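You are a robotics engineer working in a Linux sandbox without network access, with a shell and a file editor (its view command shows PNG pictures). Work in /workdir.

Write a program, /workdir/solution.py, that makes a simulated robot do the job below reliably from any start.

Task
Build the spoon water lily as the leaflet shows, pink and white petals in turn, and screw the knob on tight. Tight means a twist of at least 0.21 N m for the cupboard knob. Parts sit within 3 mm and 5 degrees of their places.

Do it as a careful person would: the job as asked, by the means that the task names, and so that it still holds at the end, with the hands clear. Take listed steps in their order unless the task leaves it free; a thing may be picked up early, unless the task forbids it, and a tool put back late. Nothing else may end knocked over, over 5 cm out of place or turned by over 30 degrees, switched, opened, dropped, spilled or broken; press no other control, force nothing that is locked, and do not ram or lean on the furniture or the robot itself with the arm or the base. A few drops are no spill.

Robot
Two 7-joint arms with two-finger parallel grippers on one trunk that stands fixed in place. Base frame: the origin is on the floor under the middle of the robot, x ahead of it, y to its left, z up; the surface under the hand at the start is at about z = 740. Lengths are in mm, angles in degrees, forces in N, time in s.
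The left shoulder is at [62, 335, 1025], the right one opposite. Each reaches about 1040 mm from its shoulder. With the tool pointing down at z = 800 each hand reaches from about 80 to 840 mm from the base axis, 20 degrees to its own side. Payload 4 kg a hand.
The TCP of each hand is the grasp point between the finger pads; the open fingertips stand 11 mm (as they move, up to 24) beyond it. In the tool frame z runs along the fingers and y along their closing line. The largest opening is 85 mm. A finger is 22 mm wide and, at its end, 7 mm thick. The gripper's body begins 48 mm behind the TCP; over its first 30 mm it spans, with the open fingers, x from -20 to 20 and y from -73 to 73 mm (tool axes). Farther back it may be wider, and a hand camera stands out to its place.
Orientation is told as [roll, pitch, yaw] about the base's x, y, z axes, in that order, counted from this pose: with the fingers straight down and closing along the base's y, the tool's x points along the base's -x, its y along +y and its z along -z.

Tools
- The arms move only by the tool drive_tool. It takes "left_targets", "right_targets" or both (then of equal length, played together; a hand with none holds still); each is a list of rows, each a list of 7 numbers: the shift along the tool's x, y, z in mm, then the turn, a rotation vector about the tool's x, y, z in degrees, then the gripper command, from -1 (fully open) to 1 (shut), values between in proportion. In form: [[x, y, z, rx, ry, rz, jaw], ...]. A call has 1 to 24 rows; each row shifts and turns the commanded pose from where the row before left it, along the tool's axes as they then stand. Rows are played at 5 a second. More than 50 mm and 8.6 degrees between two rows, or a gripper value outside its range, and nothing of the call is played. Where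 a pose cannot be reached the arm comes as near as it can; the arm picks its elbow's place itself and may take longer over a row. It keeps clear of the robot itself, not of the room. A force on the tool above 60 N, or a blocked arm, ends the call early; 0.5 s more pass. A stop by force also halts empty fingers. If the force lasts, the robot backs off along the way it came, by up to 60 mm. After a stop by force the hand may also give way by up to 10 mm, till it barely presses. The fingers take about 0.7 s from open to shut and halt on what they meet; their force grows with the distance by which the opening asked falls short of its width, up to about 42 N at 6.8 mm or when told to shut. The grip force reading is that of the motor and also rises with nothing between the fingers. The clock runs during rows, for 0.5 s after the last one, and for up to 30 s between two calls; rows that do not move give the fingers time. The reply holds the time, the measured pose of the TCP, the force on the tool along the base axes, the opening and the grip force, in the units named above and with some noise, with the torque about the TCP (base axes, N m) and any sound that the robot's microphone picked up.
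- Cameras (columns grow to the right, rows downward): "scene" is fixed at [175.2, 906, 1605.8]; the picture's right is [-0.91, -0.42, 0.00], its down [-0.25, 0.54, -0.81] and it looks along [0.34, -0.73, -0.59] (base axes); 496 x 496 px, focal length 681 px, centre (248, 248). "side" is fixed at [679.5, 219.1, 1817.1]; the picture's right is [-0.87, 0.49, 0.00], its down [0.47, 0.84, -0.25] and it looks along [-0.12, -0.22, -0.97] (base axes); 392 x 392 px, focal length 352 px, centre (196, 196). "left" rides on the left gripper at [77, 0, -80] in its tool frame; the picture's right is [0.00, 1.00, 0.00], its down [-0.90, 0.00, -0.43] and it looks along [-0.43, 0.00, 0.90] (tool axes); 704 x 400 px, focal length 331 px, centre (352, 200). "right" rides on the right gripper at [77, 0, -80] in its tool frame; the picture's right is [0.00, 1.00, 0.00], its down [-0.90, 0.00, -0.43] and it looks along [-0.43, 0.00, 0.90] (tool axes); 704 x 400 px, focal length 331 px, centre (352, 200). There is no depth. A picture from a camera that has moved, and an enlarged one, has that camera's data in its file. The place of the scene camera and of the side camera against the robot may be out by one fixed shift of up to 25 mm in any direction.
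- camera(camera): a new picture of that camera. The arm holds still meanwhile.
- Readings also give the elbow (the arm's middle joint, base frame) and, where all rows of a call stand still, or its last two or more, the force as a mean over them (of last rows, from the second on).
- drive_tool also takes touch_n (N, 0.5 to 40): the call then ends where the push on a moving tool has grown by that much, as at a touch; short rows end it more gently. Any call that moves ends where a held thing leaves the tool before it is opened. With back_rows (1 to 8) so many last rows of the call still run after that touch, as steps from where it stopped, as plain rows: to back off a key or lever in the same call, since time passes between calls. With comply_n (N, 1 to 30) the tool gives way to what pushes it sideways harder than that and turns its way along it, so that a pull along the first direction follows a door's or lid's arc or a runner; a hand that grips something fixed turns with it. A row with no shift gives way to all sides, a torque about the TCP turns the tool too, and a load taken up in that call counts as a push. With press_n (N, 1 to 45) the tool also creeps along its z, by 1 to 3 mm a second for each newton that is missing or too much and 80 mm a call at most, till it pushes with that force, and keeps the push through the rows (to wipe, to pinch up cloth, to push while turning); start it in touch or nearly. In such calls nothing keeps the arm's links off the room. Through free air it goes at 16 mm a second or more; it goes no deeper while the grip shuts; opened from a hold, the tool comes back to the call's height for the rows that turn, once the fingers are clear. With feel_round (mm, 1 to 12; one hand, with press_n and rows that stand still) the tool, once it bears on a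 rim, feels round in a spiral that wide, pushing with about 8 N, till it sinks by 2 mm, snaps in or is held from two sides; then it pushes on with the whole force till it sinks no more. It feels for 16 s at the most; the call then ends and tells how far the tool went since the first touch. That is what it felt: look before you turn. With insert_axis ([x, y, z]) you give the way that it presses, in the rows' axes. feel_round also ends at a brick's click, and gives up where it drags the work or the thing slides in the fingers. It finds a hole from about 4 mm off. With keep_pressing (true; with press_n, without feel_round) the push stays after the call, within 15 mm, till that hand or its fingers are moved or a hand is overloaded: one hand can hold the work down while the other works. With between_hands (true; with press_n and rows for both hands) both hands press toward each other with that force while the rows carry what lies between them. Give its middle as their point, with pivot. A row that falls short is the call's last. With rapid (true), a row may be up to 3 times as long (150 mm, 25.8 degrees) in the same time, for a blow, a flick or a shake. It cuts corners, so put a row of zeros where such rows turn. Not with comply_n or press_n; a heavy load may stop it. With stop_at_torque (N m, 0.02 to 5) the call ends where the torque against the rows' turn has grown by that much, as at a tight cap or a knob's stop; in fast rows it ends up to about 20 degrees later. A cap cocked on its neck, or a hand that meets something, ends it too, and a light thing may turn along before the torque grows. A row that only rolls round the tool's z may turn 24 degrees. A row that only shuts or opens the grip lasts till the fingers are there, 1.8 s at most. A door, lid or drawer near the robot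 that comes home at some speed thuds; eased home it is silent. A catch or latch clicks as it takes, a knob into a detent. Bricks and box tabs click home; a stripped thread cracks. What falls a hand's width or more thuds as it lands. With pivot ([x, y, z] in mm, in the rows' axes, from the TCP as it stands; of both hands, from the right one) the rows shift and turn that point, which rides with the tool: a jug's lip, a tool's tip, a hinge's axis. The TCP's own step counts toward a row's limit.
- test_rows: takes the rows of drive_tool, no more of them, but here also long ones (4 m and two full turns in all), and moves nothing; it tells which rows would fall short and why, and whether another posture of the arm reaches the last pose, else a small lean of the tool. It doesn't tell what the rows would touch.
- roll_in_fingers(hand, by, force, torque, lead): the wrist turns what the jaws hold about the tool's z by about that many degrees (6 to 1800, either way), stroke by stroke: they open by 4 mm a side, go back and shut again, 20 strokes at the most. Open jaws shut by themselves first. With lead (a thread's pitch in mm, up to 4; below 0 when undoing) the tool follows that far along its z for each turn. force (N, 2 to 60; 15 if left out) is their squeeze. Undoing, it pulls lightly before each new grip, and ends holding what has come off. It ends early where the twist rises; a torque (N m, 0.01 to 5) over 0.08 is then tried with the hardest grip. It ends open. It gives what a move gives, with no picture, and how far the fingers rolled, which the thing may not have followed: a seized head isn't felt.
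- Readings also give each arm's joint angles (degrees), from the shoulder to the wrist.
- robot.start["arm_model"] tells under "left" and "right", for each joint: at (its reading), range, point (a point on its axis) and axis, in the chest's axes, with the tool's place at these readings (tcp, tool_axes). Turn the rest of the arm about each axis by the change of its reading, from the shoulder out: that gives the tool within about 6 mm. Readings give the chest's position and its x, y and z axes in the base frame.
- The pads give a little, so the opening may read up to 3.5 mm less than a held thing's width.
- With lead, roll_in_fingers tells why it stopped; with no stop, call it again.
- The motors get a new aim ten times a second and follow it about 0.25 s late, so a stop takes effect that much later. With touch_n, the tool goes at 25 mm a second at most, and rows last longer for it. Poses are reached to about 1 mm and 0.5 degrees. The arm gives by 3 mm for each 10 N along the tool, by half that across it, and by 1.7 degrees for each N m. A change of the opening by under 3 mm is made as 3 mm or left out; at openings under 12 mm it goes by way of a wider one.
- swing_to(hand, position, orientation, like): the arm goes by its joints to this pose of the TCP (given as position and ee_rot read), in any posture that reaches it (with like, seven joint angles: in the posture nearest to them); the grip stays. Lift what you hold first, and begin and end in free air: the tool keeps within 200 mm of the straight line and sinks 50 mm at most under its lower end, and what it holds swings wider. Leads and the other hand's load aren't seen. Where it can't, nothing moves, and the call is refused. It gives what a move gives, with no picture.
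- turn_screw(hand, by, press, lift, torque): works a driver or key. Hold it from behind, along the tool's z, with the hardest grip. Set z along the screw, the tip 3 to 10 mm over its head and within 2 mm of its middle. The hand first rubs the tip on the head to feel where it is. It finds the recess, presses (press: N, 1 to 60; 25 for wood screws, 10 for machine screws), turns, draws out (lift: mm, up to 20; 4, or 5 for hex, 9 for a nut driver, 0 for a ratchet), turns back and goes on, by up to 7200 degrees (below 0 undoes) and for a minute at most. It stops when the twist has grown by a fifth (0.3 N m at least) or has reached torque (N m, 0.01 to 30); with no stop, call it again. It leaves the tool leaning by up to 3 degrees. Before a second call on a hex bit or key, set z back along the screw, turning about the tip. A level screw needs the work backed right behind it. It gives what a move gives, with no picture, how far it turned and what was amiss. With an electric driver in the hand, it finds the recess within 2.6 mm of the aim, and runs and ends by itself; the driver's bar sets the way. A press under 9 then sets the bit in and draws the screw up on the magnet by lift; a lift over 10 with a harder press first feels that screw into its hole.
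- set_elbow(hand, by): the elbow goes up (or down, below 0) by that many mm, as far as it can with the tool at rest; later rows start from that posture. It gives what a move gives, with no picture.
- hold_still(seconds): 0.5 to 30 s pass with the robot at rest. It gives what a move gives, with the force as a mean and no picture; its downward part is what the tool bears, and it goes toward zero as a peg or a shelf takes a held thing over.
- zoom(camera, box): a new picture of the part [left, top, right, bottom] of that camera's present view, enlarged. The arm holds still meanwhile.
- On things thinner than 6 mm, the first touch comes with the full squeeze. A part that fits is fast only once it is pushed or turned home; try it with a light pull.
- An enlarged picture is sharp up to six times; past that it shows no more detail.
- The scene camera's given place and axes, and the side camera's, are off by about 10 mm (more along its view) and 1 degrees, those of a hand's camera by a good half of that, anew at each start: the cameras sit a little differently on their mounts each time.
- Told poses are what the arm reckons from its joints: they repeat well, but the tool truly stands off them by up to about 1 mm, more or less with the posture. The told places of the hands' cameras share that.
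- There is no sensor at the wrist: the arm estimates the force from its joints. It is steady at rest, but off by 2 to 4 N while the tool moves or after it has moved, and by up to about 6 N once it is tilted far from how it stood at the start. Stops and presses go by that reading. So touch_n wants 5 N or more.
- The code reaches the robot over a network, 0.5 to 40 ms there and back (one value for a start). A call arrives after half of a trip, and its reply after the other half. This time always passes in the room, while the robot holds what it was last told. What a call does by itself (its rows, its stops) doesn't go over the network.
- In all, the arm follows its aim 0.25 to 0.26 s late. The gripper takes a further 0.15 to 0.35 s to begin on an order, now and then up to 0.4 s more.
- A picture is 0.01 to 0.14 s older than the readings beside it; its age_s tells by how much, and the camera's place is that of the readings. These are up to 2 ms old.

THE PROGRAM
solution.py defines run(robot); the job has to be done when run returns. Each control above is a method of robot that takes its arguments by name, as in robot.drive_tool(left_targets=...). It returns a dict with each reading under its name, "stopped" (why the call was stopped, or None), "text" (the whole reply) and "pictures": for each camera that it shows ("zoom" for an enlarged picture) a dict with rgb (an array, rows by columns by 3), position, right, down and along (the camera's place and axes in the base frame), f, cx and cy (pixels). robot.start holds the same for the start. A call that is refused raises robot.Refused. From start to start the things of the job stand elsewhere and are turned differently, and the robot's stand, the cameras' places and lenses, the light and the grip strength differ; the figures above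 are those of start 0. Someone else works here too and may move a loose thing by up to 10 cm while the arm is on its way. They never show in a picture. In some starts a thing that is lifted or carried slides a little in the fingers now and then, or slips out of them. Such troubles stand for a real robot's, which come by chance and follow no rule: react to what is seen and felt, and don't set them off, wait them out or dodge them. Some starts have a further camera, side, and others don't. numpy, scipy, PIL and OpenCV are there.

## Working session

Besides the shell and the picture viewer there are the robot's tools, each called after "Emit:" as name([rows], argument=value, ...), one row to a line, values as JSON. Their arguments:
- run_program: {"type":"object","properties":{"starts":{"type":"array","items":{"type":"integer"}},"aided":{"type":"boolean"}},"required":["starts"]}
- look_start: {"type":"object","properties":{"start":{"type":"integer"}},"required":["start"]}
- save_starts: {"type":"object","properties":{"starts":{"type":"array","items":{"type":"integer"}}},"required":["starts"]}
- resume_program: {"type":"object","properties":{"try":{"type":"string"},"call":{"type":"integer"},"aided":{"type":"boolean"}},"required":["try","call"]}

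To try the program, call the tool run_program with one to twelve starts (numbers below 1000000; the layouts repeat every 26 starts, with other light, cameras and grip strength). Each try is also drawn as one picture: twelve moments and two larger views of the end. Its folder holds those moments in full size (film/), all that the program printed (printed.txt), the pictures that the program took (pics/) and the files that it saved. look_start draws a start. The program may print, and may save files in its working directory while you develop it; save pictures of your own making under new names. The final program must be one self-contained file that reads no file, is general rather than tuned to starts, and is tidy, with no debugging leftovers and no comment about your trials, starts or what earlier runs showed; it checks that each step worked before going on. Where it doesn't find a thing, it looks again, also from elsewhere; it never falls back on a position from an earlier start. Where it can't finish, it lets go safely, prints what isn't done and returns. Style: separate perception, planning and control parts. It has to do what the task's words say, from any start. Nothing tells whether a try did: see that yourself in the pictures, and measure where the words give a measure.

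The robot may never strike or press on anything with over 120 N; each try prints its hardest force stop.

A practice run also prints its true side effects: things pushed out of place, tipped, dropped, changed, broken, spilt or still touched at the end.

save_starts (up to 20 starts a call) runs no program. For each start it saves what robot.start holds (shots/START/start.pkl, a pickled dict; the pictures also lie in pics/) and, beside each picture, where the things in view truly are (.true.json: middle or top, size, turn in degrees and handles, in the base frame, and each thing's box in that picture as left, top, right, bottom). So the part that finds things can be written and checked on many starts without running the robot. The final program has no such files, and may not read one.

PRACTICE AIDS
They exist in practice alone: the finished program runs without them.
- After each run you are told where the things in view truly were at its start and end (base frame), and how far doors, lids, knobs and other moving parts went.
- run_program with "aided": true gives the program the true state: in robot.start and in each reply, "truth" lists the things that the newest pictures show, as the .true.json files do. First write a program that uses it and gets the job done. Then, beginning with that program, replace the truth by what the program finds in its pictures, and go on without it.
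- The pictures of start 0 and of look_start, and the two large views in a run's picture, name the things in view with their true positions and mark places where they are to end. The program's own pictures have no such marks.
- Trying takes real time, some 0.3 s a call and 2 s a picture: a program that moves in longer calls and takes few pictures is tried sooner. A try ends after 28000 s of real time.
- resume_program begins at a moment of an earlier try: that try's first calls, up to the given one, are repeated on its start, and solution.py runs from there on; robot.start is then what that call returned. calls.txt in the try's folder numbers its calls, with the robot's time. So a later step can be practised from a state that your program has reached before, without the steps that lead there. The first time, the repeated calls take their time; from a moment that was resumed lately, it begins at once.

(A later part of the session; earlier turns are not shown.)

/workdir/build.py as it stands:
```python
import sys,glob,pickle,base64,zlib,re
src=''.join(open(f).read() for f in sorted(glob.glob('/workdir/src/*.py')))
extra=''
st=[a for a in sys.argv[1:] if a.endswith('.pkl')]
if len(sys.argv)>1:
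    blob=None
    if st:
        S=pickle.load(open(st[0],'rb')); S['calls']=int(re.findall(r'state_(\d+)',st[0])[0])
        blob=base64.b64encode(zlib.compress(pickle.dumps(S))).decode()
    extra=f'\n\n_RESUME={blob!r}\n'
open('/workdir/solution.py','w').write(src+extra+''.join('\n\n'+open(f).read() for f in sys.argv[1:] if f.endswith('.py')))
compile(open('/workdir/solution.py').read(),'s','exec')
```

```bash
cd /workdir && sed -n 341,660p src/f_plan.py
```

```text
    def reaches(self, hand, tool):
        return np.isfinite(self.reach(hand, [[tool]], self.heights())[1][0])

    def descents(self, tools, openings, rise, heights, hands=None):
        """The cost, for each hand and tool pose, of coming straight down to it."""
        tools, openings = np.asarray(tools), np.broadcast_to(openings, len(tools))
        costs = np.full((len(self.arms), len(tools)), np.inf)
        upright = np.flatnonzero(-tools[:, 2, 2] > np.cos(np.radians(self.STEEPEST)))
        paths = np.stack([shift(0, 0, rise) @ tools, tools], 1)
        for row, hand in enumerate(self.arms):
            if len(upright) and hand in (hands or self.arms):
                costs[row, upright] = self.reach(hand, paths[upright], heights)[1]
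            for failure in self.failures[hand]:
                gaps = (tools - failure) / [1, 1, 1, 40]
                costs[row] += (np.linalg.norm(gaps, axis=(1, 2)) < 0.4) + (np.linalg.norm(gaps[..., 3], axis=1) < 0.6)
        for k in np.flatnonzero(np.isfinite(costs).any(0)):
            lean = angle_between(tools[k, :3, 2], -Z)
            costs[:, k] += heights.crowding([tools[k]], hand_points(round(openings[k])))[0] + (lean / 70) ** 4
        return costs

    def pick_costs(self, thing, grasps, heights):
        """By hand and grasp."""
        pose = settled(thing.kind, thing.pose)
        tools, openings = [grasp.backed(pose @ grasp.tool) for grasp in grasps], [grasp.opening for grasp in grasps]
        return self.descents(tools, openings, 35.0, heights) + [grasp.cost for grasp in grasps]

    def seat_costs(self, grasps, seats, heights, hands=None):
        """By hand, grasp and seat."""
        tools = [seat.pose @ grasp.tool for grasp in grasps for seat in seats]
        openings = np.repeat([grasp.width for grasp in grasps], len(seats))
        costs = self.descents(tools, openings, seats[0].rise, heights, hands)
        return costs.reshape(len(self.arms), len(grasps), len(seats)) + [seat.cost for seat in seats]

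    def best_seat(self, hand, load, width, seats):
        """The easiest of these seats for a thing as it is held, if it can be brought to any."""
        costs = self.seat_costs([Grasp(inverse(load.pose), width, width, 0.0)], seats, self.heights(), [hand])
        return seats[costs.min(0).argmin()] if np.isfinite(costs.min()) else None

    def pick_cost(self, hand, thing, grasp):
        return self.pick_costs(thing, [grasp], self.heights(thing))[list(self.arms).index(hand), 0]

    def lily_cost(self, pull=np.zeros(3)):
        """The cost of the hardest seat that is still to be filled, if the lily were moved by so much."""
        stand, petals_lack = shift(pull) @ self.world.lily[0].pose, len(self.world.built("teaspoon")) < 6
        case = (*(stand[:2, 3] / 6).round(), petals_lack)
        if case not in self.lily_costs:
            heights = self.lasting_heights()
            costs = [0.0 if heights.clears(place(stand, ring(112, 55)), Heights.FAIR) else np.inf]
            tops = [Seat(raised(stand, STACK["knob"]) @ turn(Z, angle), 35.0) for angle in (0, 20)]
            costs.append(self.seat_costs(firm_grasps("knob"), tops, heights).min())
            if petals_lack and np.isfinite(costs).all():
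                hubs = [raised(stand, STACK["small hub"]) @ turn(Z, angle) for angle in range(0, 360, 15)]
                grasps, slots = firm_grasps("teaspoon"), [slot_seat(Thing("small hub", hub), 0) for hub in hubs]
                placing = self.seat_costs(grasps, slots, heights).min(0)
                costs += list((placing.T + [grasp.cost for grasp in grasps]).min(1))
            self.lily_costs[case] = max(costs)
        return self.lily_costs[case]

    def stand_pick(self):
        """The next move to get the lily to where the hands can work all round it; None if it is there,
        or can't be brought there."""
        if self.lily_cost() < self.WORKABLE:
            return None
        pulls = [pull for pull in LILY_PULLS if pull[0] < 1 and self.lily_cost(pull) < self.WORKABLE]
        return self.lily_move(sorted(pulls, key=lambda pull: self.lily_cost(pull) + np.linalg.norm(pull) / 60), 0.0)

    def lily_move(self, pulls, cost, spared=None):
        """The first of these moves of the lily that can be made, or the clearing of its way; or None."""
        stand, lasting = self.world.lily[0], self.lasting_heights()
        outline = place(stand.pose, np.vstack([ring(60, 2, 90), ring(105, 46, 60)]))
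        for pull in pulls:
            swept = (outline + np.linspace(8 * unit(pull), pull, 8)[:, None]).reshape(-1, 3)
            if lasting.clears(swept, Heights.TIGHT) and self.lily_cost(pull) < max(self.WORKABLE, self.lily_cost()):
                blocking = [thing for thing in self.world.lying(*PARTS) if thing is not spared
                            and not Heights(self.world.ground, [thing]).clears(swept, Heights.FAIR)]
                pick = (self.detour(blocking[0], [], False) if blocking
                        else self.drag_by(stand, grasps_of("stand"), pull, cost, self.world.lily))
                if pick:
                    return pick
        return None

    def lining_pick(self):
        """A way to grip the small hub on the rod if it has to be turned; or None."""
        hub = self.world.crown
        if hub.kind != "small hub" or abs(misalignment(self.world)) < 3:
            return None
        grasps = grasps_of(hub.kind)
        costs = self.pick_costs(hub, grasps, self.heights(hub))
        hand, grasp = np.unravel_index(costs.argmin(), costs.shape)
        return Pick(list(self.arms)[hand], hub, grasps[grasp], [], False, costs.min()) if costs.min() < 4 else None

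    def clearing_pick(self):
        """A way to move a part aside that the petals would hem in; or None."""
        for thing in self.world.lying(*PARTS):
            if np.linalg.norm(thing.middle - self.world.lily[0].middle) < 200:
                now, then = (self.pick_costs(thing, firm_grasps(thing.kind), heights(thing)).min()
                             for heights in (self.heights, self.final_heights))
                pick = (then > now + 0.8 or then > 3) and self.detour(thing, [])
                if pick:
                    return pick
        return None

    def next_pick(self, kinds, busy):
        """The best part of these kinds to take next, so that the later ones can be placed as well."""
        things = self.world.lying(*kinds)
        grasps = firm_grasps(kinds[0])
        allowed = {kind: seats_for(kind, self.world) for kind in kinds}
        seats = list({(seat.slot if seat.slot is not None else seat): seat
                      for kind in kinds for seat in allowed[kind]}.values())
        placing = self.seat_costs(grasps, seats, self.heights())
        change = np.array([0.0 if hand == busy else 0.3 for hand in self.arms])[:, None]
        totals = np.array([(self.pick_costs(thing, grasps, self.heights(thing)) + change)[..., None] + placing
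                           for thing in things])
        direct = totals.min((1, 2))
        costs = np.minimum(direct, np.minimum(placing.min((0, 1)), 100) + self.DETOUR)
        pairs = self.assignment(things, seats, allowed, costs)
        for row, column in sorted(pairs, key=lambda pair: costs[pair]):
            thing, seat, cost = things[row], seats[column], costs[row, column]
            if cost == direct[row, column]:
                hand, grasp = np.unravel_index(totals[row, ..., column].argmin(), placing.shape[:2])
                return Pick(list(self.arms)[hand], thing, grasps[grasp], [seat], True, cost)
            pick = self.detour(thing, seats if seat.slot is None else [seat])
            if pick:
                return pick
        return None

    @staticmethod
    def assignment(things, seats, allowed, costs):
        """Pairs of a part and a seat. Petals of two colours may begin at the even or the odd slots."""
        options = []
        for parity in (0, 1):
            fitting = np.array([[seat.slot is None or (
                seat.slot in [other.slot for other in allowed[thing.kind]]
                and (len(allowed) == 1 or (seat.slot % 2 == parity) == (thing.kind == "pink spoon")))
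                for seat in seats] for thing in things])
            table = np.where(fitting, costs, 1e4)
            pairs = list(zip(*linear_sum_assignment(table)))
            options.append((sum(table[pair] for pair in pairs), [pair for pair in pairs if fitting[pair]]))
        return min(options)[1]

    def free_spots(self, radius, heights, count=4):
        """Bare places of the table, away from its edges, that both hands reach well."""
        room = heights.room[::10, ::10]
        points = Grid(*ROOM, 10.0).points(TABLE) - [4.5, 4.5, 0]
        inset = self.world.ground.inset(points)
        merit = (np.minimum(room, radius + 60) - 0.2 * np.linalg.norm(points[..., :2] - [480, 0], axis=2)
                 + 0.5 * np.minimum(inset, 220))
        merit[(room < radius + 10) | (inset < 130)] = -np.inf
        spots = []
        while len(spots) < count and np.isfinite(merit.max()):
            spots.append(points[np.unravel_index(merit.argmax(), merit.shape)])
            merit[np.linalg.norm(points - spots[-1], axis=2) < 110] = -np.inf
        return spots

    def rests(self, kind, tips, grasps, wanted, moved):
        """Ways to put a part down, with what it then costs to bring it to a wanted seat by one of the grasps.
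        Let go with any of the tips, it comes to lie with the first one."""
        placing = self.seat_costs(grasps, wanted, self.heights(moved)).min(2) if wanted else np.inf
        if np.isinf(placing).all():
            placing = np.zeros((len(self.arms), len(grasps)))
        useful = np.unique(np.argsort(placing + [grasp.cost for grasp in grasps], axis=1)[:, :12])
        heights, seats = self.final_heights(moved), []
        for spot, angle in itertools.product(self.free_spots(SHAPES[kind].radius, heights), range(0, 360, 45)):
            poses = [turn(Z, angle) @ tip for tip in tips]
            poses = [shift(*(spot - place(pose, SHAPES[kind].middle))[:2], -height_over_table(kind, pose)) @ pose
                     for pose in poses]
            picking = self.pick_costs(Thing(kind, poses[0]), [grasps[k] for k in useful], heights)
            cost = (picking + placing[:, useful]).min()
            seats += [Seat(pose, 35.0, cost=cost + angle_between(pose[:3, 2], poses[0][:3, 2]) / 20) for pose in poses]
        return seats

    def resting_seats(self, kind, wanted, moved=None):
        """Sets of ways to put a part down, the best set first: upright; for a round part, so askew that it
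        falls upright; and toppled, but with room to be turned over."""
        def pitched(*pitches, spins=(0,)):
            return [turn(Y, pitch) @ turn(Z, spin) for pitch in pitches for spin in spins]

        def from_above(pitch):
            return [grasp for grasp in grasps_of(kind) if (turn(Y, pitch) @ grasp.tool)[2, 2] < -0.55]

        tips = pitched(25, 5, 50, 72, 88) if "spoon" in kind else pitched(0)
        upright = self.rests(kind, tips, firm_grasps(kind), wanted, moved)
        yield upright
        if "spoon" in kind:
            steep = [seat for seat in upright[:80] if tilt_of(seat.pose) > 60]
            yield self.rests(kind, pitched(193.5, 170, 215), from_above(193.5), steep, moved)
        else:
            spins = range(0, 360, 45 if kind == "knob" else 30)
            yield self.rests(kind, tips + pitched(20, 45, 56, 61, 66, spins=spins), firm_grasps(kind), wanted, moved)
            for pitch in LOOKS[kind].topples:
                yield self.rests(kind, pitched(pitch, spins=spins), from_above(pitch), [], moved)

    def detour(self, thing, wanted, may_shove=True):
        """The best way to move a part that can't be brought to its seat as it lies; or None."""
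        grasps = grasps_of(thing.kind)
        picking = self.pick_costs(thing, grasps, self.heights(thing))
        picks = self.relays(thing, grasps, wanted) or self.relays(thing, self.grasps_under_board(thing), wanted)
        hemmed_in = not picks or (picking - [grasp.cost for grasp in grasps]).min() > 2
        if "spoon" in thing.kind and (hemmed_in or picking.min() > 1.5):
            picks += self.pushes(thing)
        if hemmed_in and may_shove and all(pick.cost > self.SHOVE for pick in picks):
            picks += self.shoves(thing)
        return min(picks, key=lambda pick: pick.cost, default=None)

    def shoves(self, thing):
        """Ways to move a neighbour away from a part that it hems in: the lily, a rack or another part."""
        def gap(group, pull=np.zeros(3)):
            cells = MAP.cells(thing.points[::3] - pull)
            return rooms[group][cells[:, 0], cells[:, 1]].min()

        groups = [tuple(self.world.lily)] + [(other,) for other in self.world.loose if other is not thing]
        rooms = {group: Heights(Ground(), group).room for group in groups
                 if np.linalg.norm(group[0].middle - thing.middle) < 230}
        picks = []
        for group in (group for group in rooms if gap(group) < 45):
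            other, freed = group[0], self.pick_costs(thing, grasps_of(thing.kind), self.heights(thing, *group)).min()
            cost = self.SHOVE + min(freed, 6) / 2
            if other.kind == "stand":
                away = [pull for pull in LILY_PULLS if gap(group, pull) > gap(group) + 15]
                away.sort(key=lambda pull: 0.2 * np.linalg.norm(pull) - min(gap(group, pull), 60))
                pick = self.lily_move(away, cost - 2, thing)
            elif "rack" in other.kind:
                away = [pull for pull in ring(25, 0, 12) if gap(group, pull) > gap(group) + 12]
                pick = self.rack_move(other, sorted(away, key=lambda pull: -gap(group, pull)), cost - 1)
            else:
                pick = self.detour(other, [], False)
            picks += [replace(pick, cost=max(pick.cost, cost))] if pick else []
        return picks

    def rack_move(self, rack, pulls, cost):
        """The first of these small moves of a rack that can be made; or None."""
        others = self.heights(rack, *self.world.lying(*SPOONS), *self.world.lily[1:])
        outline = place(rack.pose, surface_points(rack.solid.pieces[0], 8.0) * [1, 1, 0] + 2 * Z)
        allowed = (pull for pull in pulls if np.linalg.norm(self.world.moved[rack.kind] + pull) < self.RACK_PLAY
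                   and others.clears(outline + pull, Heights.TIGHT))
        return next(filter(None, (self.drag_by(rack, grasps_of(rack.kind), pull, cost) for pull in allowed)), None)

    def grasps_under_board(self, thing):
        """Ways to reach for a part that lies under one end of the leaflet's leaning board, and to draw it out."""
        def is_free(points):
            return (heights.clears(points[:, None], Heights.TIGHT) | under_board(leaflet, points)).all()

        heights, grasps = self.heights(thing), []
        for leaflet, grasp in itertools.product(self.world.fixed, grasps_of(thing.kind)):
            tool = settled(thing.kind, thing.pose) @ grasp.tool
            reach = next((reach for reach in (25, 50, 75)
                          if heights.clears(thing.points - reach * tool[:3, 2], Heights.FAIR)), None)
            if reach and all(is_free(place(tool, hand_points(round(grasp.opening)) - back * Z))
                             for back in range(0, reach, 10)):
                grasps.append(replace(grasp, cost=grasp.cost + reach / 25, firm=False, reach=reach))
        return grasps

    def relays(self, thing, grasps, wanted):
        """For each hand the best of these ways to take a part and put it down better."""
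        heights, picks = self.heights(thing), []
        picking = self.pick_costs(thing, grasps, heights) if grasps else np.inf
        for rests in self.resting_seats(thing.kind, wanted, thing) if np.isfinite(picking).any() else []:
            for row, hand in enumerate(self.arms):
                best = [k for k in np.argsort(picking[row]) if np.isfinite(picking[row, k])]
                for some in (best[first:first + 10] for first in range(0, len(best), 10)):
                    placing = self.seat_costs([grasps[k] for k in some], rests, heights, [hand])
                    costs = picking[row, some] + placing[row].min(1)
                    if np.isfinite(costs.min()):
                        picks.append(Pick(hand, thing, grasps[some[costs.argmin()]], wanted, False, costs.min()))
                        break
            if any(pick.cost < picking.min() + self.DETOUR for pick in picks):
                break
        return picks

    def pushes(self, thing):
        """Ways to push a spoon that is hemmed in over the table, to where it has more room."""
        def merit(pull):
            cells = MAP.cells(spine + pull)
            return (min(room[cells[:, 0], cells[:, 1]].min(), 55) - 0.1 * np.linalg.norm(pull) - 0.05 * pull[0]
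                    + 0.3 * min(self.world.ground.inset(thing.centre + pull) - 130, 0))

        def is_free(pull):
            return low.clears(spine + np.linspace(10 * unit(pull), pull, 20)[:, None], Heights.NONE).all()

        bend = place(thing.pose, thing.solid.bend * Z)
        spine = np.vstack([np.linspace(bend, thing.centre + 0.3 * (thing.centre - bend), 6),
                           place(thing.pose, [2, 0, thing.solid.bend / 2])])
        spine[:, 2] = np.maximum(spine[:, 2] + 2, TABLE + 8)
        room = self.final_heights(thing).room
        low, picks = self.heights(*self.world.lying(*SPOONS), *self.world.lily[1:]), []
        pulls = [share * max(filter(is_free, np.outer((30, 50, 75, 100, 130), way)), key=merit, default=0 * way)
                 for way in ring(1, 0, 32) for share in (1, 0.5)]
        for pull in sorted(pulls, key=merit, reverse=True):
            cost = self.PUSH + (50 - merit(pull)) / 25
            if merit(pull) > merit(0 * pull) + 3 and all(cost + 0.5 < pick.cost for pick in picks):
                grasps = [grasp for level in (2.0, RACK_HEIGHT + 2) for grasp in pushers(thing, unit(pull), level)]
                picks += filter(None, [grasps and self.drag_by(thing, grasps, pull + 6 * unit(pull), cost)])
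        return picks

    def drag_by(self, thing, grasps, pull, cost, riders=()):
        """The best of these grasps for one pull or push; or None."""
        heights, opening = self.heights(thing, *riders), grasps[0].opening
        tools, body = thing.pose @ np.array([grasp.tool for grasp in grasps]), hand_points(round(opening))
        crowding = self.heights(thing if opening else None).crowding(tools, body)
        for share in np.linspace(1, 0, 7):
            free = crowding < 5
            crowding[free] = np.maximum(crowding[free], heights.crowding(shift(share * pull) @ tools[free], body))
        costs = crowding + [cost + grasp.cost for grasp in grasps]
        best = [k for k in np.argsort(costs)[:60] if crowding[k] < 5]
        if not best:
            return None
        strains = [self.descents(ends, opening, 35.0, heights) - heights.crowding(ends, body)
                   for ends in (tools[best], shift(pull) @ tools[best])]
        costs = costs[best] + np.mean(strains, axis=0)
        hand, grasp = np.unravel_index(costs.argmin(), costs.shape)
        if np.isfinite(costs.min()):
            return Pick(list(self.arms)[hand], thing, grasps[best[grasp]], [], False, costs.min(), pull)
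        return None
```

```bash
cd /workdir && python build.py && wc -l solution.py && awk 'length>120' solution.py | wc -l && python -m pyflakes solution.py 2>&1 | head; grep -n "open(\|pickle\|print(" solution.py; cp solution.py good_063.py
```

```text
2686 solution.py
0
python3.13: No module named pyflakes
2592:                print(f"Trying again: {setback}.")
2680:        print(f"The lily is built, and its knob is tightened with about {job.twist:.2f} N m.")
2682:        print(f"Stopped: {reason}. Not built in: {', '.join(job.lacking(PARTS)) or 'nothing'}.")
2686:        print("The hand could not be brought to its side.")
```

Emit:
run_program(starts=[204,205,206,207,208,209,210,211,212,213,214,215])

```text
start 204: the program ran to its end; ended at 2575 s after 1729 calls; force stops 0; side effects: none; picture: runs/063_start204/film.png
truly, at the start (base frame, mm): lily stand middle [620.0, 2.0, 795.0], turned -93.0 degrees; tart tin middle [412.0, -213.0, 748.0], turned 140.0 degrees; large hub middle [395.0, -379.0, 756.0], turned -140.0 degrees; soup spoon middle [710.0, 386.0, 743.0], turned 39.0 degrees; soup spoon middle [361.0, 157.0, 743.0], turned 87.0 degrees; soup spoon middle [467.0, -70.0, 743.0], turned 179.0 degrees; soup spoon middle [440.0, 330.0, 743.0], turned 23.0 degrees; soup spoon middle [497.0, 193.0, 743.0], turned -114.0 degrees; soup spoon middle [746.0, 291.0, 743.0], turned -28.0 degrees; soup spoon middle [375.0, -8.0, 743.0], turned 14.0 degrees; soup spoon middle [576.0, 112.0, 743.0], turned 1.0 degrees; small hub middle [879.0, -342.0, 761.0], turned -75.0 degrees; teaspoon middle [717.0, 39.0, 742.0], turned 79.0 degrees; teaspoon middle [722.0, -410.0, 742.0], turned 148.0 degrees; teaspoon middle [686.0,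 -282.0, 760.0], turned 8.0 degrees; teaspoon middle [584.0, -221.0, 742.0], turned 102.0 degrees
truly, at the end (base frame, mm): lily stand middle [619.0, 1.0, 795.0], turned -95.0 degrees; tart tin middle [620.0, 1.0, 770.0], turned 124.0 degrees; large hub middle [619.0, 1.0, 780.0], turned 59.0 degrees; soup spoon middle [656.0, 60.0, 787.0], turned 59.0 degrees; soup spoon middle [552.0, -16.0, 787.0], turned -166.0 degrees; soup spoon middle [679.0, -35.0, 787.0], turned -31.0 degrees; soup spoon middle [604.0, 68.0, 787.0], turned 104.0 degrees; soup spoon middle [584.0, -59.0, 787.0], turned -121.0 degrees; soup spoon middle [687.0, 17.0, 787.0], turned 14.0 degrees; soup spoon middle [560.0, 37.0, 787.0], turned 149.0 degrees; soup spoon middle [636.0, -67.0, 787.0], turned -76.0 degrees; small hub middle [619.0, 2.0, 818.0], turned -1.0 degrees; teaspoon middle [571.0, 2.0, 817.0], turned 179.0 degrees; teaspoon middle [595.0, -40.0, 817.0], turned -121.0 degrees; teaspoon middle [596.0, 44.0, 817.0], turned 119.0 degrees; teaspoon middle [645.0, 43.0, 817.0], turned 59.0 degrees
Trying again: a swing was stopped: stopped (right hand): the held thing left the tool; the commanded pose is now the measured one.
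Trying again: a move was stopped: stopped in row 4 (left hand): the held thing left the tool; the commanded pose is now the measured one.
Trying again: there is less room round the white spoon than it seemed.
Trying again: there is less room round the white spoon than it seemed.
Trying again: a move was stopped: stopped in row 3 (left hand): the held thing left the tool; the commanded pose is now the measured one.
Trying again: there is less room round the teaspoon than it seemed.
Trying again: there is less room round the teaspoon than it seemed.
The lily is built, and its knob is tightened with about 0.26 N m.

start 205: the program ran to its end; ended at 1896 s after 1255 calls; force stops 0; side effects: none; picture: runs/063_start205/film.png
truly, at the start (base frame, mm): lily stand middle [389.0, 67.0, 795.0], turned 58.0 degrees; tart tin middle [488.0, -168.0, 748.0], turned -108.0 degrees; large hub middle [483.0, -309.0, 756.0], turned -99.0 degrees; soup spoon middle [479.0, 203.0, 743.0], turned 12.0 degrees; soup spoon middle [626.0, 568.0, 743.0], turned -113.0 degrees; soup spoon middle [418.0, 384.0, 743.0], turned -125.0 degrees; soup spoon middle [557.0, -8.0, 743.0], turned 84.0 degrees; soup spoon middle [733.0, 471.0, 743.0], turned 61.0 degrees; soup spoon middle [607.0, 381.0, 763.0], turned -20.0 degrees; soup spoon middle [805.0, 314.0, 743.0], turned 78.0 degrees; soup spoon middle [701.0, 232.0, 743.0], turned 63.0 degrees; small hub middle [818.0, -313.0, 761.0], turned -121.0 degrees; teaspoon middle [750.0, -60.0, 742.0], turned -172.0 degrees; teaspoon middle [452.0, -66.0, 742.0], turned 15.0 degrees; teaspoon middle [732.0, -16.0, 742.0], turned 92.0 degrees; teaspoon middle [633.0, 10.0, 742.0], turned 105.0 degrees
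truly, at the end (base frame, mm): lily stand middle [389.0, 68.0, 795.0], turned 57.0 degrees; tart tin middle [389.0, 68.0, 770.0], turned -110.0 degrees; large hub middle [389.0, 68.0, 780.0], turned -91.0 degrees; soup spoon middle [391.0, 137.0, 787.0], turned 89.0 degrees; soup spoon middle [437.0, 18.0, 787.0], turned -46.0 degrees; soup spoon middle [458.0, 66.0, 787.0], turned -1.0 degrees; soup spoon middle [439.0, 116.0, 787.0], turned 44.0 degrees; soup spoon middle [319.0, 70.0, 787.0], turned 179.0 degrees; soup spoon middle [339.0, 20.0, 787.0], turned -136.0 degrees; soup spoon middle [387.0, -2.0, 787.0], turned -91.0 degrees; soup spoon middle [341.0, 118.0, 787.0], turned 134.0 degrees; small hub middle [389.0, 67.0, 818.0], turned -122.0 degrees; teaspoon middle [412.0, 24.0, 817.0], turned -62.0 degrees; teaspoon middle [414.0, 109.0, 817.0], turned 58.0 degrees; teaspoon middle [340.0, 68.0, 817.0], turned 178.0 degrees; teaspoon middle [363.0, 25.0, 817.0], turned -122.0 degrees
Trying again: the white spoon is no longer where it was.
Trying again: the pink spoon lies otherwise than it seemed.
Trying again: a swing was stopped: stopped (left hand): the held thing left the tool; the commanded pose is now the measured one.
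The lily is built, and its knob is tightened with about 0.39 N m.

start 206: the program ran to its end; ended at 1895 s after 1222 calls; force stops 0; side effects: none; picture: runs/063_start206/film.png
truly, at the start (base frame, mm): lily stand middle [649.0, 18.0, 795.0], turned -128.0 degrees; tart tin middle [465.0, -212.0, 748.0], turned 92.0 degrees; large hub middle [571.0, -484.0, 756.0], turned 173.0 degrees; soup spoon middle [421.0, 373.0, 743.0], turned -1.0 degrees; soup spoon middle [894.0, 327.0, 743.0], turned 50.0 degrees; soup spoon middle [537.0, 27.0, 743.0], turned 180.0 degrees; soup spoon middle [730.0, 296.0, 743.0], turned 25.0 degrees; soup spoon middle [812.0, 442.0, 743.0], turned -145.0 degrees; soup spoon middle [449.0, 223.0, 743.0], turned -62.0 degrees; soup spoon middle [728.0, 199.0, 743.0], turned -96.0 degrees; soup spoon middle [509.0, 88.0, 743.0], turned 178.0 degrees; small hub middle [895.0, -277.0, 761.0], turned -165.0 degrees; teaspoon middle [638.0, -383.0, 742.0], turned 16.0 degrees; teaspoon middle [448.0, -129.0, 742.0], turned 123.0 degrees; teaspoon middle [658.0, -98.0, 742.0], turned 2.0 degrees; teaspoon middle [575.0, -217.0, 742.0], turned -104.0 degrees
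truly, at the end (base frame, mm): lily stand middle [648.0, 18.0, 795.0], turned -129.0 degrees; tart tin middle [648.0, 18.0, 770.0], turned 118.0 degrees; large hub middle [649.0, 18.0, 780.0], turned -91.0 degrees; soup spoon middle [700.0, 65.0, 787.0], turned 44.0 degrees; soup spoon middle [719.0, 17.0, 787.0], turned -1.0 degrees; soup spoon middle [698.0, -32.0, 787.0], turned -46.0 degrees; soup spoon middle [647.0, -52.0, 787.0], turned -91.0 degrees; soup spoon middle [602.0, 68.0, 787.0], turned 134.0 degrees; soup spoon middle [651.0, 87.0, 787.0], turned 89.0 degrees; soup spoon middle [599.0, -30.0, 787.0], turned -136.0 degrees; soup spoon middle [580.0, 20.0, 787.0], turned 179.0 degrees; small hub middle [649.0, 19.0, 818.0], turned 165.0 degrees; teaspoon middle [636.0, 66.0, 817.0], turned 105.0 degrees; teaspoon middle [615.0, -16.0, 817.0], turned -135.0 degrees; teaspoon middle [602.0, 31.0, 817.0], turned 165.0 degrees; teaspoon middle [696.0, 7.0, 817.0], turned -15.0 degrees
The lily is built, and its knob is tightened with about 0.37 N m.

start 207: the program ran to its end; ended at 1947 s after 1328 calls; force stops 0; side effects: none; picture: runs/063_start207/film.png
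truly, at the start (base frame, mm): lily stand middle [593.0, -8.0, 795.0], turned -177.0 degrees; tart tin middle [380.0, -110.0, 748.0], turned -69.0 degrees; large hub middle [454.0, -316.0, 756.0], turned 22.0 degrees; soup spoon middle [467.0, 97.0, 743.0], turned -101.0 degrees; soup spoon middle [380.0, 184.0, 743.0], turned -93.0 degrees; soup spoon middle [733.0, 29.0, 743.0], turned -137.0 degrees; soup spoon middle [610.0, 122.0, 761.0], turned 93.0 degrees; soup spoon middle [790.0, 343.0, 743.0], turned -145.0 degrees; soup spoon middle [465.0, 405.0, 743.0], turned -145.0 degrees; soup spoon middle [746.0, 110.0, 743.0], turned 129.0 degrees; soup spoon middle [454.0, 292.0, 743.0], turned -168.0 degrees; small hub middle [671.0, -419.0, 761.0], turned 46.0 degrees; teaspoon middle [777.0, -424.0, 742.0], turned 109.0 degrees; teaspoon middle [657.0, -112.0, 742.0], turned -13.0 degrees; teaspoon middle [546.0, -212.0, 742.0], turned 18.0 degrees; teaspoon middle [613.0, -126.0, 742.0], turned 162.0 degrees
truly, at the end (base frame, mm): lily stand middle [591.0, -9.0, 795.0], turned 179.0 degrees; tart tin middle [591.0, -10.0, 770.0], turned -76.0 degrees; large hub middle [591.0, -9.0, 780.0], turned -155.0 degrees; soup spoon middle [528.0, -38.0, 787.0], turned -155.0 degrees; soup spoon middle [526.0, 15.0, 787.0], turned 160.0 degrees; soup spoon middle [621.0, -71.0, 787.0], turned -65.0 degrees; soup spoon middle [614.0, 57.0, 787.0], turned 70.0 degrees; soup spoon middle [561.0, 54.0, 787.0], turned 115.0 degrees; soup spoon middle [568.0, -74.0, 787.0], turned -110.0 degrees; soup spoon middle [654.0, 21.0, 787.0], turned 25.0 degrees; soup spoon middle [656.0, -33.0, 787.0], turned -20.0 degrees; small hub middle [590.0, -9.0, 818.0], turned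 24.0 degrees; teaspoon middle [546.0, -29.0, 817.0], turned -156.0 degrees; teaspoon middle [630.0, -38.0, 817.0], turned -36.0 degrees; teaspoon middle [635.0, 11.0, 817.0], turned 24.0 degrees; teaspoon middle [596.0, 39.0, 817.0], turned 84.0 degrees
Trying again: a swing was stopped: stopped (right hand): the held thing left the tool; the commanded pose is now the measured one.
Trying again: a move was stopped: stopped in row 3 (right hand): the held thing left the tool; the commanded pose is now the measured one.
Trying again: a swing was stopped: stopped (right hand): the held thing left the tool; the commanded pose is now the measured one.
Trying again: there is less room round the pink spoon than it seemed.
The lily is built, and its knob is tightened with about 0.24 N m.

start 208: the program ran to its end; ended at 2189 s after 1493 calls; force stops 0; side effects: none; picture: runs/063_start208/film.png
truly, at the start (base frame, mm): lily stand middle [654.0, -133.0, 795.0], turned -77.0 degrees; tart tin middle [396.0, -260.0, 748.0], turned -119.0 degrees; large hub middle [503.0, -536.0, 756.0], turned 174.0 degrees; soup spoon middle [414.0, 233.0, 743.0], turned -74.0 degrees; soup spoon middle [589.0, 327.0, 743.0], turned -172.0 degrees; soup spoon middle [501.0, -61.0, 743.0], turned -147.0 degrees; soup spoon middle [524.0, 128.0, 743.0], turned -85.0 degrees; soup spoon middle [662.0, 211.0, 763.0], turned -110.0 degrees; soup spoon middle [759.0, 260.0, 743.0], turned 110.0 degrees; soup spoon middle [822.0, 147.0, 743.0], turned 163.0 degrees; soup spoon middle [736.0, 2.0, 743.0], turned 116.0 degrees; small hub middle [479.0, -406.0, 761.0], turned -51.0 degrees; teaspoon middle [729.0, -423.0, 760.0], turned -156.0 degrees; teaspoon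 middle [721.0, -294.0, 760.0], turned -86.0 degrees; teaspoon middle [868.0, -415.0, 742.0], turned 50.0 degrees; teaspoon middle [768.0, -370.0, 742.0], turned 12.0 degrees
truly, at the end (base frame, mm): lily stand middle [654.0, -133.0, 795.0], turned -77.0 degrees; tart tin middle [655.0, -133.0, 770.0], turned -127.0 degrees; large hub middle [654.0, -133.0, 780.0], turned 60.0 degrees; soup spoon middle [594.0, -98.0, 787.0], turned 150.0 degrees; soup spoon middle [587.0, -151.0, 787.0], turned -165.0 degrees; soup spoon middle [620.0, -193.0, 787.0], turned -120.0 degrees; soup spoon middle [672.0, -200.0, 787.0], turned -75.0 degrees; soup spoon middle [690.0, -73.0, 787.0], turned 60.0 degrees; soup spoon middle [637.0, -66.0, 787.0], turned 105.0 degrees; soup spoon middle [714.0, -168.0, 787.0], turned -30.0 degrees; soup spoon middle [722.0, -116.0, 787.0], turned 15.0 degrees; small hub middle [654.0, -132.0, 818.0], turned 89.0 degrees; teaspoon middle [696.0, -158.0, 817.0], turned -31.0 degrees; teaspoon middle [697.0, -109.0, 817.0], turned 29.0 degrees; teaspoon middle [611.0, -156.0, 817.0], turned -151.0 degrees; teaspoon middle [653.0, -181.0, 817.0], turned -91.0 degrees
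The lily is built, and its knob is tightened with about 0.33 N m.

start 209: the program ran to its end; ended at 1854 s after 1215 calls; force stops 0; side effects: none; picture: runs/063_start209/film.png
truly, at the start (base frame, mm): lily stand middle [668.0, -66.0, 795.0], turned 82.0 degrees; tart tin middle [544.0, -219.0, 748.0], turned -93.0 degrees; large hub middle [381.0, -159.0, 756.0], turned 94.0 degrees; soup spoon middle [442.0, 81.0, 743.0], turned -51.0 degrees; soup spoon middle [460.0, 168.0, 743.0], turned -156.0 degrees; soup spoon middle [508.0, -35.0, 743.0], turned 177.0 degrees; soup spoon middle [634.0, 187.0, 763.0], turned -167.0 degrees; soup spoon middle [696.0, 311.0, 743.0], turned 75.0 degrees; soup spoon middle [884.0, 260.0, 743.0], turned -152.0 degrees; soup spoon middle [650.0, 456.0, 743.0], turned -166.0 degrees; soup spoon middle [712.0, 57.0, 743.0], turned 130.0 degrees; small hub middle [558.0, -384.0, 761.0], turned -110.0 degrees; teaspoon middle [656.0, -166.0, 742.0], turned -58.0 degrees; teaspoon middle [568.0, -456.0, 742.0], turned -175.0 degrees; teaspoon middle [769.0, -410.0, 742.0], turned -166.0 degrees; teaspoon middle [337.0, -342.0, 742.0], turned 70.0 degrees
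truly, at the end (base frame, mm): lily stand middle [668.0, -66.0, 795.0], turned 81.0 degrees; tart tin middle [668.0, -66.0, 770.0], turned -79.0 degrees; large hub middle [667.0, -66.0, 780.0], turned 74.0 degrees; soup spoon middle [648.0, -133.0, 787.0], turned -106.0 degrees; soup spoon middle [728.0, -32.0, 787.0], turned 29.0 degrees; soup spoon middle [734.0, -85.0, 787.0], turned -16.0 degrees; soup spoon middle [634.0, -5.0, 787.0], turned 119.0 degrees; soup spoon middle [686.0, 1.0, 787.0], turned 74.0 degrees; soup spoon middle [607.0, -100.0, 787.0], turned -151.0 degrees; soup spoon middle [600.0, -47.0, 787.0], turned 164.0 degrees; soup spoon middle [701.0, -126.0, 787.0], turned -61.0 degrees; small hub middle [668.0, -65.0, 818.0], turned -165.0 degrees; teaspoon middle [702.0, -99.0, 817.0], turned -45.0 degrees; teaspoon middle [621.0, -77.0, 817.0], turned -165.0 degrees; teaspoon middle [681.0, -18.0, 817.0], turned 75.0 degrees; teaspoon middle [634.0, -30.0, 817.0], turned 135.0 degrees
Trying again: the disc is no longer where it was.
The lily is built, and its knob is tightened with about 0.37 N m.

start 210: the program ran to its end; ended at 2167 s after 1439 calls; force stops 0; side effects: none; picture: runs/063_start210/film.png
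truly, at the start (base frame, mm): lily stand middle [659.0, -71.0, 795.0], turned -118.0 degrees; tart tin middle [523.0, -287.0, 748.0], turned -90.0 degrees; large hub middle [697.0, -465.0, 756.0], turned 25.0 degrees; soup spoon middle [605.0, 354.0, 743.0], turned -7.0 degrees; soup spoon middle [781.0, 223.0, 743.0], turned -26.0 degrees; soup spoon middle [698.0, 305.0, 743.0], turned -89.0 degrees; soup spoon middle [693.0, 61.0, 743.0], turned 68.0 degrees; soup spoon middle [833.0, 289.0, 743.0], turned 61.0 degrees; soup spoon middle [344.0, 362.0, 743.0], turned -61.0 degrees; soup spoon middle [648.0, 182.0, 767.0], turned -8.0 degrees; soup spoon middle [461.0, 92.0, 743.0], turned -148.0 degrees; small hub middle [551.0, -419.0, 761.0], turned 43.0 degrees; teaspoon middle [369.0, 17.0, 742.0], turned -82.0 degrees; teaspoon middle [479.0, -132.0, 742.0], turned 132.0 degrees; teaspoon middle [710.0, -213.0, 760.0], turned -106.0 degrees; teaspoon middle [926.0, -341.0, 742.0], turned -126.0 degrees
truly, at the end (base frame, mm): lily stand middle [659.0, -71.0, 795.0], turned -118.0 degrees; tart tin middle [658.0, -72.0, 770.0], turned -91.0 degrees; large hub middle [659.0, -70.0, 780.0], turned -1.0 degrees; soup spoon middle [657.0, -140.0, 787.0], turned -91.0 degrees; soup spoon middle [709.0, -23.0, 787.0], turned 44.0 degrees; soup spoon middle [661.0, -1.0, 787.0], turned 89.0 degrees; soup spoon middle [707.0, -120.0, 787.0], turned -46.0 degrees; soup spoon middle [728.0, -72.0, 787.0], turned -1.0 degrees; soup spoon middle [611.0, -20.0, 787.0], turned 134.0 degrees; soup spoon middle [589.0, -68.0, 787.0], turned 179.0 degrees; soup spoon middle [608.0, -118.0, 787.0], turned -136.0 degrees; small hub middle [659.0, -70.0, 818.0], turned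 87.0 degrees; teaspoon middle [615.0, -92.0, 817.0], turned -153.0 degrees; teaspoon middle [702.0, -48.0, 817.0], turned 27.0 degrees; teaspoon middle [699.0, -97.0, 817.0], turned -33.0 degrees; teaspoon middle [661.0, -22.0, 817.0], turned 87.0 degrees
Trying again: a move was stopped: stopped in row 4 (left hand): the held thing left the tool; the commanded pose is now the measured one.
Trying again: a move was stopped: stopped in row 3 (right hand): the held thing left the tool; the commanded pose is now the measured one.
Trying again: a swing was stopped: stopped (right hand): the held thing left the tool; the commanded pose is now the measured one.
Trying again: a move was stopped: stopped in row 3 (left hand): the held thing left the tool; the commanded pose is now the measured one.
Trying again: a move was stopped: stopped in row 3 (right hand): the held thing left the tool; the commanded pose is now the measured one.
Trying again: there is less room round the teaspoon than it seemed.
The lily is built, and its knob is tightened with about 0.34 N m.

start 211: the program ran to its end; ended at 1824 s after 1186 calls; force stops 0; side effects: none; picture: runs/063_start211/film.png
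truly, at the start (base frame, mm): lily stand middle [387.0, 89.0, 795.0], turned -146.0 degrees; tart tin middle [452.0, -273.0, 748.0], turned -110.0 degrees; large hub middle [481.0, -503.0, 756.0], turned 8.0 degrees; soup spoon middle [397.0, 357.0, 743.0], turned -73.0 degrees; soup spoon middle [715.0, 0.0, 743.0], turned 176.0 degrees; soup spoon middle [446.0, 227.0, 743.0], turned 5.0 degrees; soup spoon middle [774.0, 233.0, 743.0], turned 66.0 degrees; soup spoon middle [660.0, 295.0, 761.0], turned -101.0 degrees; soup spoon middle [682.0, 205.0, 767.0], turned 0.0 degrees; soup spoon middle [557.0, 247.0, 743.0], turned -81.0 degrees; soup spoon middle [653.0, -102.0, 743.0], turned -51.0 degrees; small hub middle [694.0, -458.0, 761.0], turned 68.0 degrees; teaspoon middle [565.0, -147.0, 742.0], turned -98.0 degrees; teaspoon middle [669.0, -365.0, 760.0], turned 131.0 degrees; teaspoon middle [290.0, -311.0, 742.0], turned -45.0 degrees; teaspoon middle [635.0, -443.0, 742.0], turned -171.0 degrees
truly, at the end (base frame, mm): lily stand middle [387.0, 89.0, 795.0], turned -146.0 degrees; tart tin middle [386.0, 90.0, 770.0], turned 66.0 degrees; large hub middle [387.0, 90.0, 780.0], turned -2.0 degrees; soup spoon middle [456.0, 88.0, 787.0], turned -2.0 degrees; soup spoon middle [438.0, 137.0, 787.0], turned 43.0 degrees; soup spoon middle [317.0, 92.0, 787.0], turned 178.0 degrees; soup spoon middle [336.0, 42.0, 787.0], turned -137.0 degrees; soup spoon middle [384.0, 21.0, 787.0], turned -92.0 degrees; soup spoon middle [434.0, 39.0, 787.0], turned -47.0 degrees; soup spoon middle [389.0, 159.0, 787.0], turned 88.0 degrees; soup spoon middle [340.0, 141.0, 787.0], turned 133.0 degrees; small hub middle [387.0, 90.0, 818.0], turned -32.0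 degrees; teaspoon middle [385.0, 41.0, 817.0], turned -92.0 degrees; teaspoon middle [388.0, 139.0, 817.0], turned 88.0 degrees; teaspoon middle [344.0, 67.0, 817.0], turned -152.0 degrees; teaspoon middle [428.0, 65.0, 817.0], turned -32.0 degrees
Trying again: a swing was stopped: stopped (left hand): the held thing left the tool; the commanded pose is now the measured one.
Trying again: a move was stopped: stopped in row 3 (right hand): the held thing left the tool; the commanded pose is now the measured one.
The lily is built, and its knob is tightened with about 0.36 N m.

start 212: the program ran to its end; ended at 2529 s after 1711 calls; force stops 0; side effects: none; picture: runs/063_start212/film.png
truly, at the start (base frame, mm): lily stand middle [579.0, -7.0, 795.0], turned 80.0 degrees; tart tin middle [447.0, -316.0, 748.0], turned 88.0 degrees; large hub middle [503.0, -469.0, 756.0], turned -171.0 degrees; soup spoon middle [605.0, 303.0, 767.0], turned 173.0 degrees; soup spoon middle [377.0, 258.0, 743.0], turned 48.0 degrees; soup spoon middle [402.0, -43.0, 743.0], turned -137.0 degrees; soup spoon middle [569.0, 190.0, 743.0], turned 64.0 degrees; soup spoon middle [767.0, 318.0, 743.0], turned 13.0 degrees; soup spoon middle [526.0, 100.0, 743.0], turned 174.0 degrees; soup spoon middle [795.0, 258.0, 743.0], turned -37.0 degrees; soup spoon middle [622.0, 441.0, 743.0], turned -126.0 degrees; small hub middle [749.0, -467.0, 761.0], turned -134.0 degrees; teaspoon middle [584.0, -336.0, 750.0], turned -77.0 degrees; teaspoon middle [708.0, -11.0, 742.0], turned 94.0 degrees; teaspoon middle [520.0, -179.0, 742.0], turned -12.0 degrees; teaspoon middle [665.0, -158.0, 742.0], turned -47.0 degrees
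truly, at the end (base frame, mm): lily stand middle [579.0, -7.0, 795.0], turned 80.0 degrees; tart tin middle [579.0, -7.0, 770.0], turned 54.0 degrees; large hub middle [580.0, -8.0, 780.0], turned 178.0 degrees; soup spoon middle [630.0, 40.0, 787.0], turned 43.0 degrees; soup spoon middle [510.0, -6.0, 787.0], turned 178.0 degrees; soup spoon middle [532.0, 43.0, 787.0], turned 133.0 degrees; soup spoon middle [578.0, -77.0, 787.0], turned -92.0 degrees; soup spoon middle [627.0, -58.0, 787.0], turned -47.0 degrees; soup spoon middle [649.0, -10.0, 787.0], turned -2.0 degrees; soup spoon middle [530.0, -56.0, 787.0], turned -137.0 degrees; soup spoon middle [581.0, 62.0, 787.0], turned 88.0 degrees; small hub middle [580.0, -8.0, 818.0], turned 43.0 degrees; teaspoon middle [626.0, -22.0, 817.0], turned -17.0 degrees; teaspoon middle [615.0, 26.0, 817.0], turned 43.0 degrees; teaspoon middle [591.0, -55.0, 817.0], turned -77.0 degrees; teaspoon middle [545.0, -41.0, 817.0], turned -137.0 degrees
Trying again: the teaspoon lies otherwise than it seemed.
Trying again: a swing was stopped: stopped (left hand): the held thing left the tool; the commanded pose is now the measured one.
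Trying again: there is less room round the white spoon than it seemed.
Trying again: a swing was stopped: stopped (left hand): the held thing left the tool; the commanded pose is now the measured one.
Trying again: a move was stopped: stopped in row 3 (right hand): the held thing left the tool; the commanded pose is now the measured one.
The lily is built, and its knob is tightened with about 0.29 N m.

start 213: the program ran to its end; ended at 2073 s after 1375 calls; force stops 0; side effects: none; picture: runs/063_start213/film.png
truly, at the start (base frame, mm): lily stand middle [675.0, 0.0, 795.0], turned -90.0 degrees; tart tin middle [582.0, -219.0, 748.0], turned -90.0 degrees; large hub middle [507.0, -406.0, 756.0], turned -160.0 degrees; soup spoon middle [836.0, 322.0, 743.0], turned 16.0 degrees; soup spoon middle [563.0, 308.0, 743.0], turned -18.0 degrees; soup spoon middle [488.0, 72.0, 743.0], turned -82.0 degrees; soup spoon middle [552.0, 139.0, 743.0], turned -167.0 degrees; soup spoon middle [713.0, 517.0, 743.0], turned -129.0 degrees; soup spoon middle [454.0, 279.0, 743.0], turned -45.0 degrees; soup spoon middle [793.0, 213.0, 743.0], turned -150.0 degrees; soup spoon middle [730.0, 121.0, 743.0], turned -4.0 degrees; small hub middle [715.0, -449.0, 761.0], turned 133.0 degrees; teaspoon middle [581.0, 65.0, 742.0], turned -118.0 degrees; teaspoon middle [445.0, -181.0, 742.0], turned -139.0 degrees; teaspoon middle [757.0, 15.0, 742.0], turned -29.0 degrees; teaspoon middle [785.0, -303.0, 760.0], turned -127.0 degrees
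truly, at the end (base frame, mm): lily stand middle [654.0, -12.0, 795.0], turned -101.0 degrees; tart tin middle [653.0, -13.0, 770.0], turned 80.0 degrees; large hub middle [654.0, -12.0, 780.0], turned 169.0 degrees; soup spoon middle [693.0, -69.0, 787.0], turned -56.0 degrees; soup spoon middle [586.0, 2.0, 787.0], turned 169.0 degrees; soup spoon middle [616.0, 46.0, 787.0], turned 124.0 degrees; soup spoon middle [642.0, -80.0, 787.0], turned -101.0 degrees; soup spoon middle [597.0, -51.0, 787.0], turned -146.0 degrees; soup spoon middle [667.0, 56.0, 787.0], turned 79.0 degrees; soup spoon middle [712.0, 27.0, 787.0], turned 34.0 degrees; soup spoon middle [722.0, -25.0, 787.0], turned -11.0 degrees; small hub middle [653.0, -12.0, 818.0], turned -178.0 degrees; teaspoon middle [627.0, 29.0, 817.0], turned 122.0 degrees; teaspoon middle [702.0, -10.0, 817.0], turned 1.0 degrees; teaspoon middle [678.0, -53.0, 817.0], turned -58.0 degrees; teaspoon middle [677.0, 31.0, 817.0], turned 61.0 degrees
Trying again: the knob lies otherwise than it seemed.
The lily is built, and its knob is tightened with about 0.30 N m.

start 214: the program ran to its end; ended at 1884 s after 1206 calls; force stops 0; side effects: none; picture: runs/063_start214/film.png
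truly, at the start (base frame, mm): lily stand middle [622.0, 75.0, 795.0], turned -106.0 degrees; tart tin middle [520.0, -130.0, 748.0], turned 127.0 degrees; large hub middle [401.0, -381.0, 756.0], turned 82.0 degrees; soup spoon middle [400.0, 213.0, 743.0], turned 65.0 degrees; soup spoon middle [549.0, 337.0, 743.0], turned -129.0 degrees; soup spoon middle [777.0, 358.0, 743.0], turned -133.0 degrees; soup spoon middle [563.0, 505.0, 743.0], turned -179.0 degrees; soup spoon middle [682.0, 415.0, 767.0], turned 0.0 degrees; soup spoon middle [609.0, 195.0, 744.0], turned -6.0 degrees; soup spoon middle [453.0, 398.0, 743.0], turned 169.0 degrees; soup spoon middle [701.0, 546.0, 743.0], turned -101.0 degrees; small hub middle [606.0, -447.0, 761.0], turned -10.0 degrees; teaspoon middle [440.0, 95.0, 742.0], turned 144.0 degrees; teaspoon middle [715.0, -76.0, 742.0], turned 154.0 degrees; teaspoon middle [839.0, -236.0, 742.0], turned -22.0 degrees; teaspoon middle [631.0, -108.0, 742.0], turned 87.0 degrees
truly, at the end (base frame, mm): lily stand middle [542.0, 50.0, 795.0], turned -107.0 degrees; tart tin middle [543.0, 50.0, 770.0], turned 134.0 degrees; large hub middle [542.0, 50.0, 780.0], turned 43.0 degrees; soup spoon middle [589.0, -1.0, 787.0], turned -47.0 degrees; soup spoon middle [472.0, 53.0, 787.0], turned 178.0 degrees; soup spoon middle [593.0, 97.0, 787.0], turned 43.0 degrees; soup spoon middle [611.0, 47.0, 787.0], turned -2.0 degrees; soup spoon middle [491.0, 2.0, 787.0], turned -137.0 degrees; soup spoon middle [540.0, -20.0, 787.0], turned -92.0 degrees; soup spoon middle [494.0, 101.0, 787.0], turned 133.0 degrees; soup spoon middle [544.0, 119.0, 787.0], turned 88.0 degrees; small hub middle [542.0, 50.0, 818.0], turned -44.0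 degrees; teaspoon middle [554.0, 97.0, 817.0], turned 76.0 degrees; teaspoon middle [577.0, 16.0, 817.0], turned -44.0 degrees; teaspoon middle [507.0, 84.0, 817.0], turned 136.0 degrees; teaspoon middle [495.0, 37.0, 817.0], turned -164.0 degrees
Trying again: the stand is not where it was.
Trying again: the stand is not where it was.
The lily is built, and its knob is tightened with about 0.31 N m.

start 215: the program ran to its end; ended at 2430 s after 1566 calls; force stops 0; side effects: none; picture: runs/063_start215/film.png
truly, at the start (base frame, mm): lily stand middle [639.0, 61.0, 795.0], turned -88.0 degrees; tart tin middle [398.0, 117.0, 748.0], turned 159.0 degrees; large hub middle [388.0, -333.0, 756.0], turned -131.0 degrees; soup spoon middle [632.0, 523.0, 743.0], turned 160.0 degrees; soup spoon middle [559.0, 419.0, 743.0], turned -89.0 degrees; soup spoon middle [432.0, 233.0, 743.0], turned 8.0 degrees; soup spoon middle [542.0, 279.0, 743.0], turned -90.0 degrees; soup spoon middle [686.0, 186.0, 743.0], turned 84.0 degrees; soup spoon middle [763.0, 420.0, 743.0], turned -79.0 degrees; soup spoon middle [682.0, 295.0, 767.0], turned 0.0 degrees; soup spoon middle [430.0, 431.0, 743.0], turned -38.0 degrees; small hub middle [528.0, -448.0, 761.0], turned 143.0 degrees; teaspoon middle [718.0, -345.0, 742.0], turned -75.0 degrees; teaspoon middle [579.0, -34.0, 742.0], turned -97.0 degrees; teaspoon middle [495.0, -289.0, 742.0], turned 73.0 degrees; teaspoon middle [510.0, -51.0, 742.0], turned 178.0 degrees
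truly, at the end (base frame, mm): lily stand middle [638.0, 61.0, 795.0], turned -93.0 degrees; tart tin middle [639.0, 60.0, 770.0], turned -70.0 degrees; large hub middle [638.0, 61.0, 780.0], turned -48.0 degrees; soup spoon middle [707.0, 58.0, 787.0], turned -3.0 degrees; soup spoon middle [586.0, 15.0, 787.0], turned -138.0 degrees; soup spoon middle [568.0, 65.0, 787.0], turned 177.0 degrees; soup spoon middle [592.0, 113.0, 787.0], turned 132.0 degrees; soup spoon middle [642.0, 131.0, 787.0], turned 87.0 degrees; soup spoon middle [684.0, 9.0, 787.0], turned -48.0 degrees; soup spoon middle [635.0, -8.0, 787.0], turned -93.0 degrees; soup spoon middle [689.0, 108.0, 787.0], turned 42.0 degrees; small hub middle [637.0, 61.0, 818.0], turned -36.0 degrees; teaspoon middle [677.0, 33.0, 817.0], turned -36.0 degrees; teaspoon middle [598.0, 90.0, 817.0], turned 144.0 degrees; teaspoon middle [593.0, 42.0, 817.0], turned -156.0 degrees; teaspoon middle [682.0, 81.0, 817.0], turned 24.0 degrees
Trying again: a move was stopped: stopped in row 3 (left hand): the held thing left the tool; the commanded pose is now the measured one.
Trying again: a swing was stopped: stopped (right hand): the held thing left the tool; the commanded pose is now the measured one.
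Trying again: a swing was stopped: stopped (left hand): the held thing left the tool; the commanded pose is now the measured one.
The lily is built, and its knob is tightened with about 0.28 N m.
```

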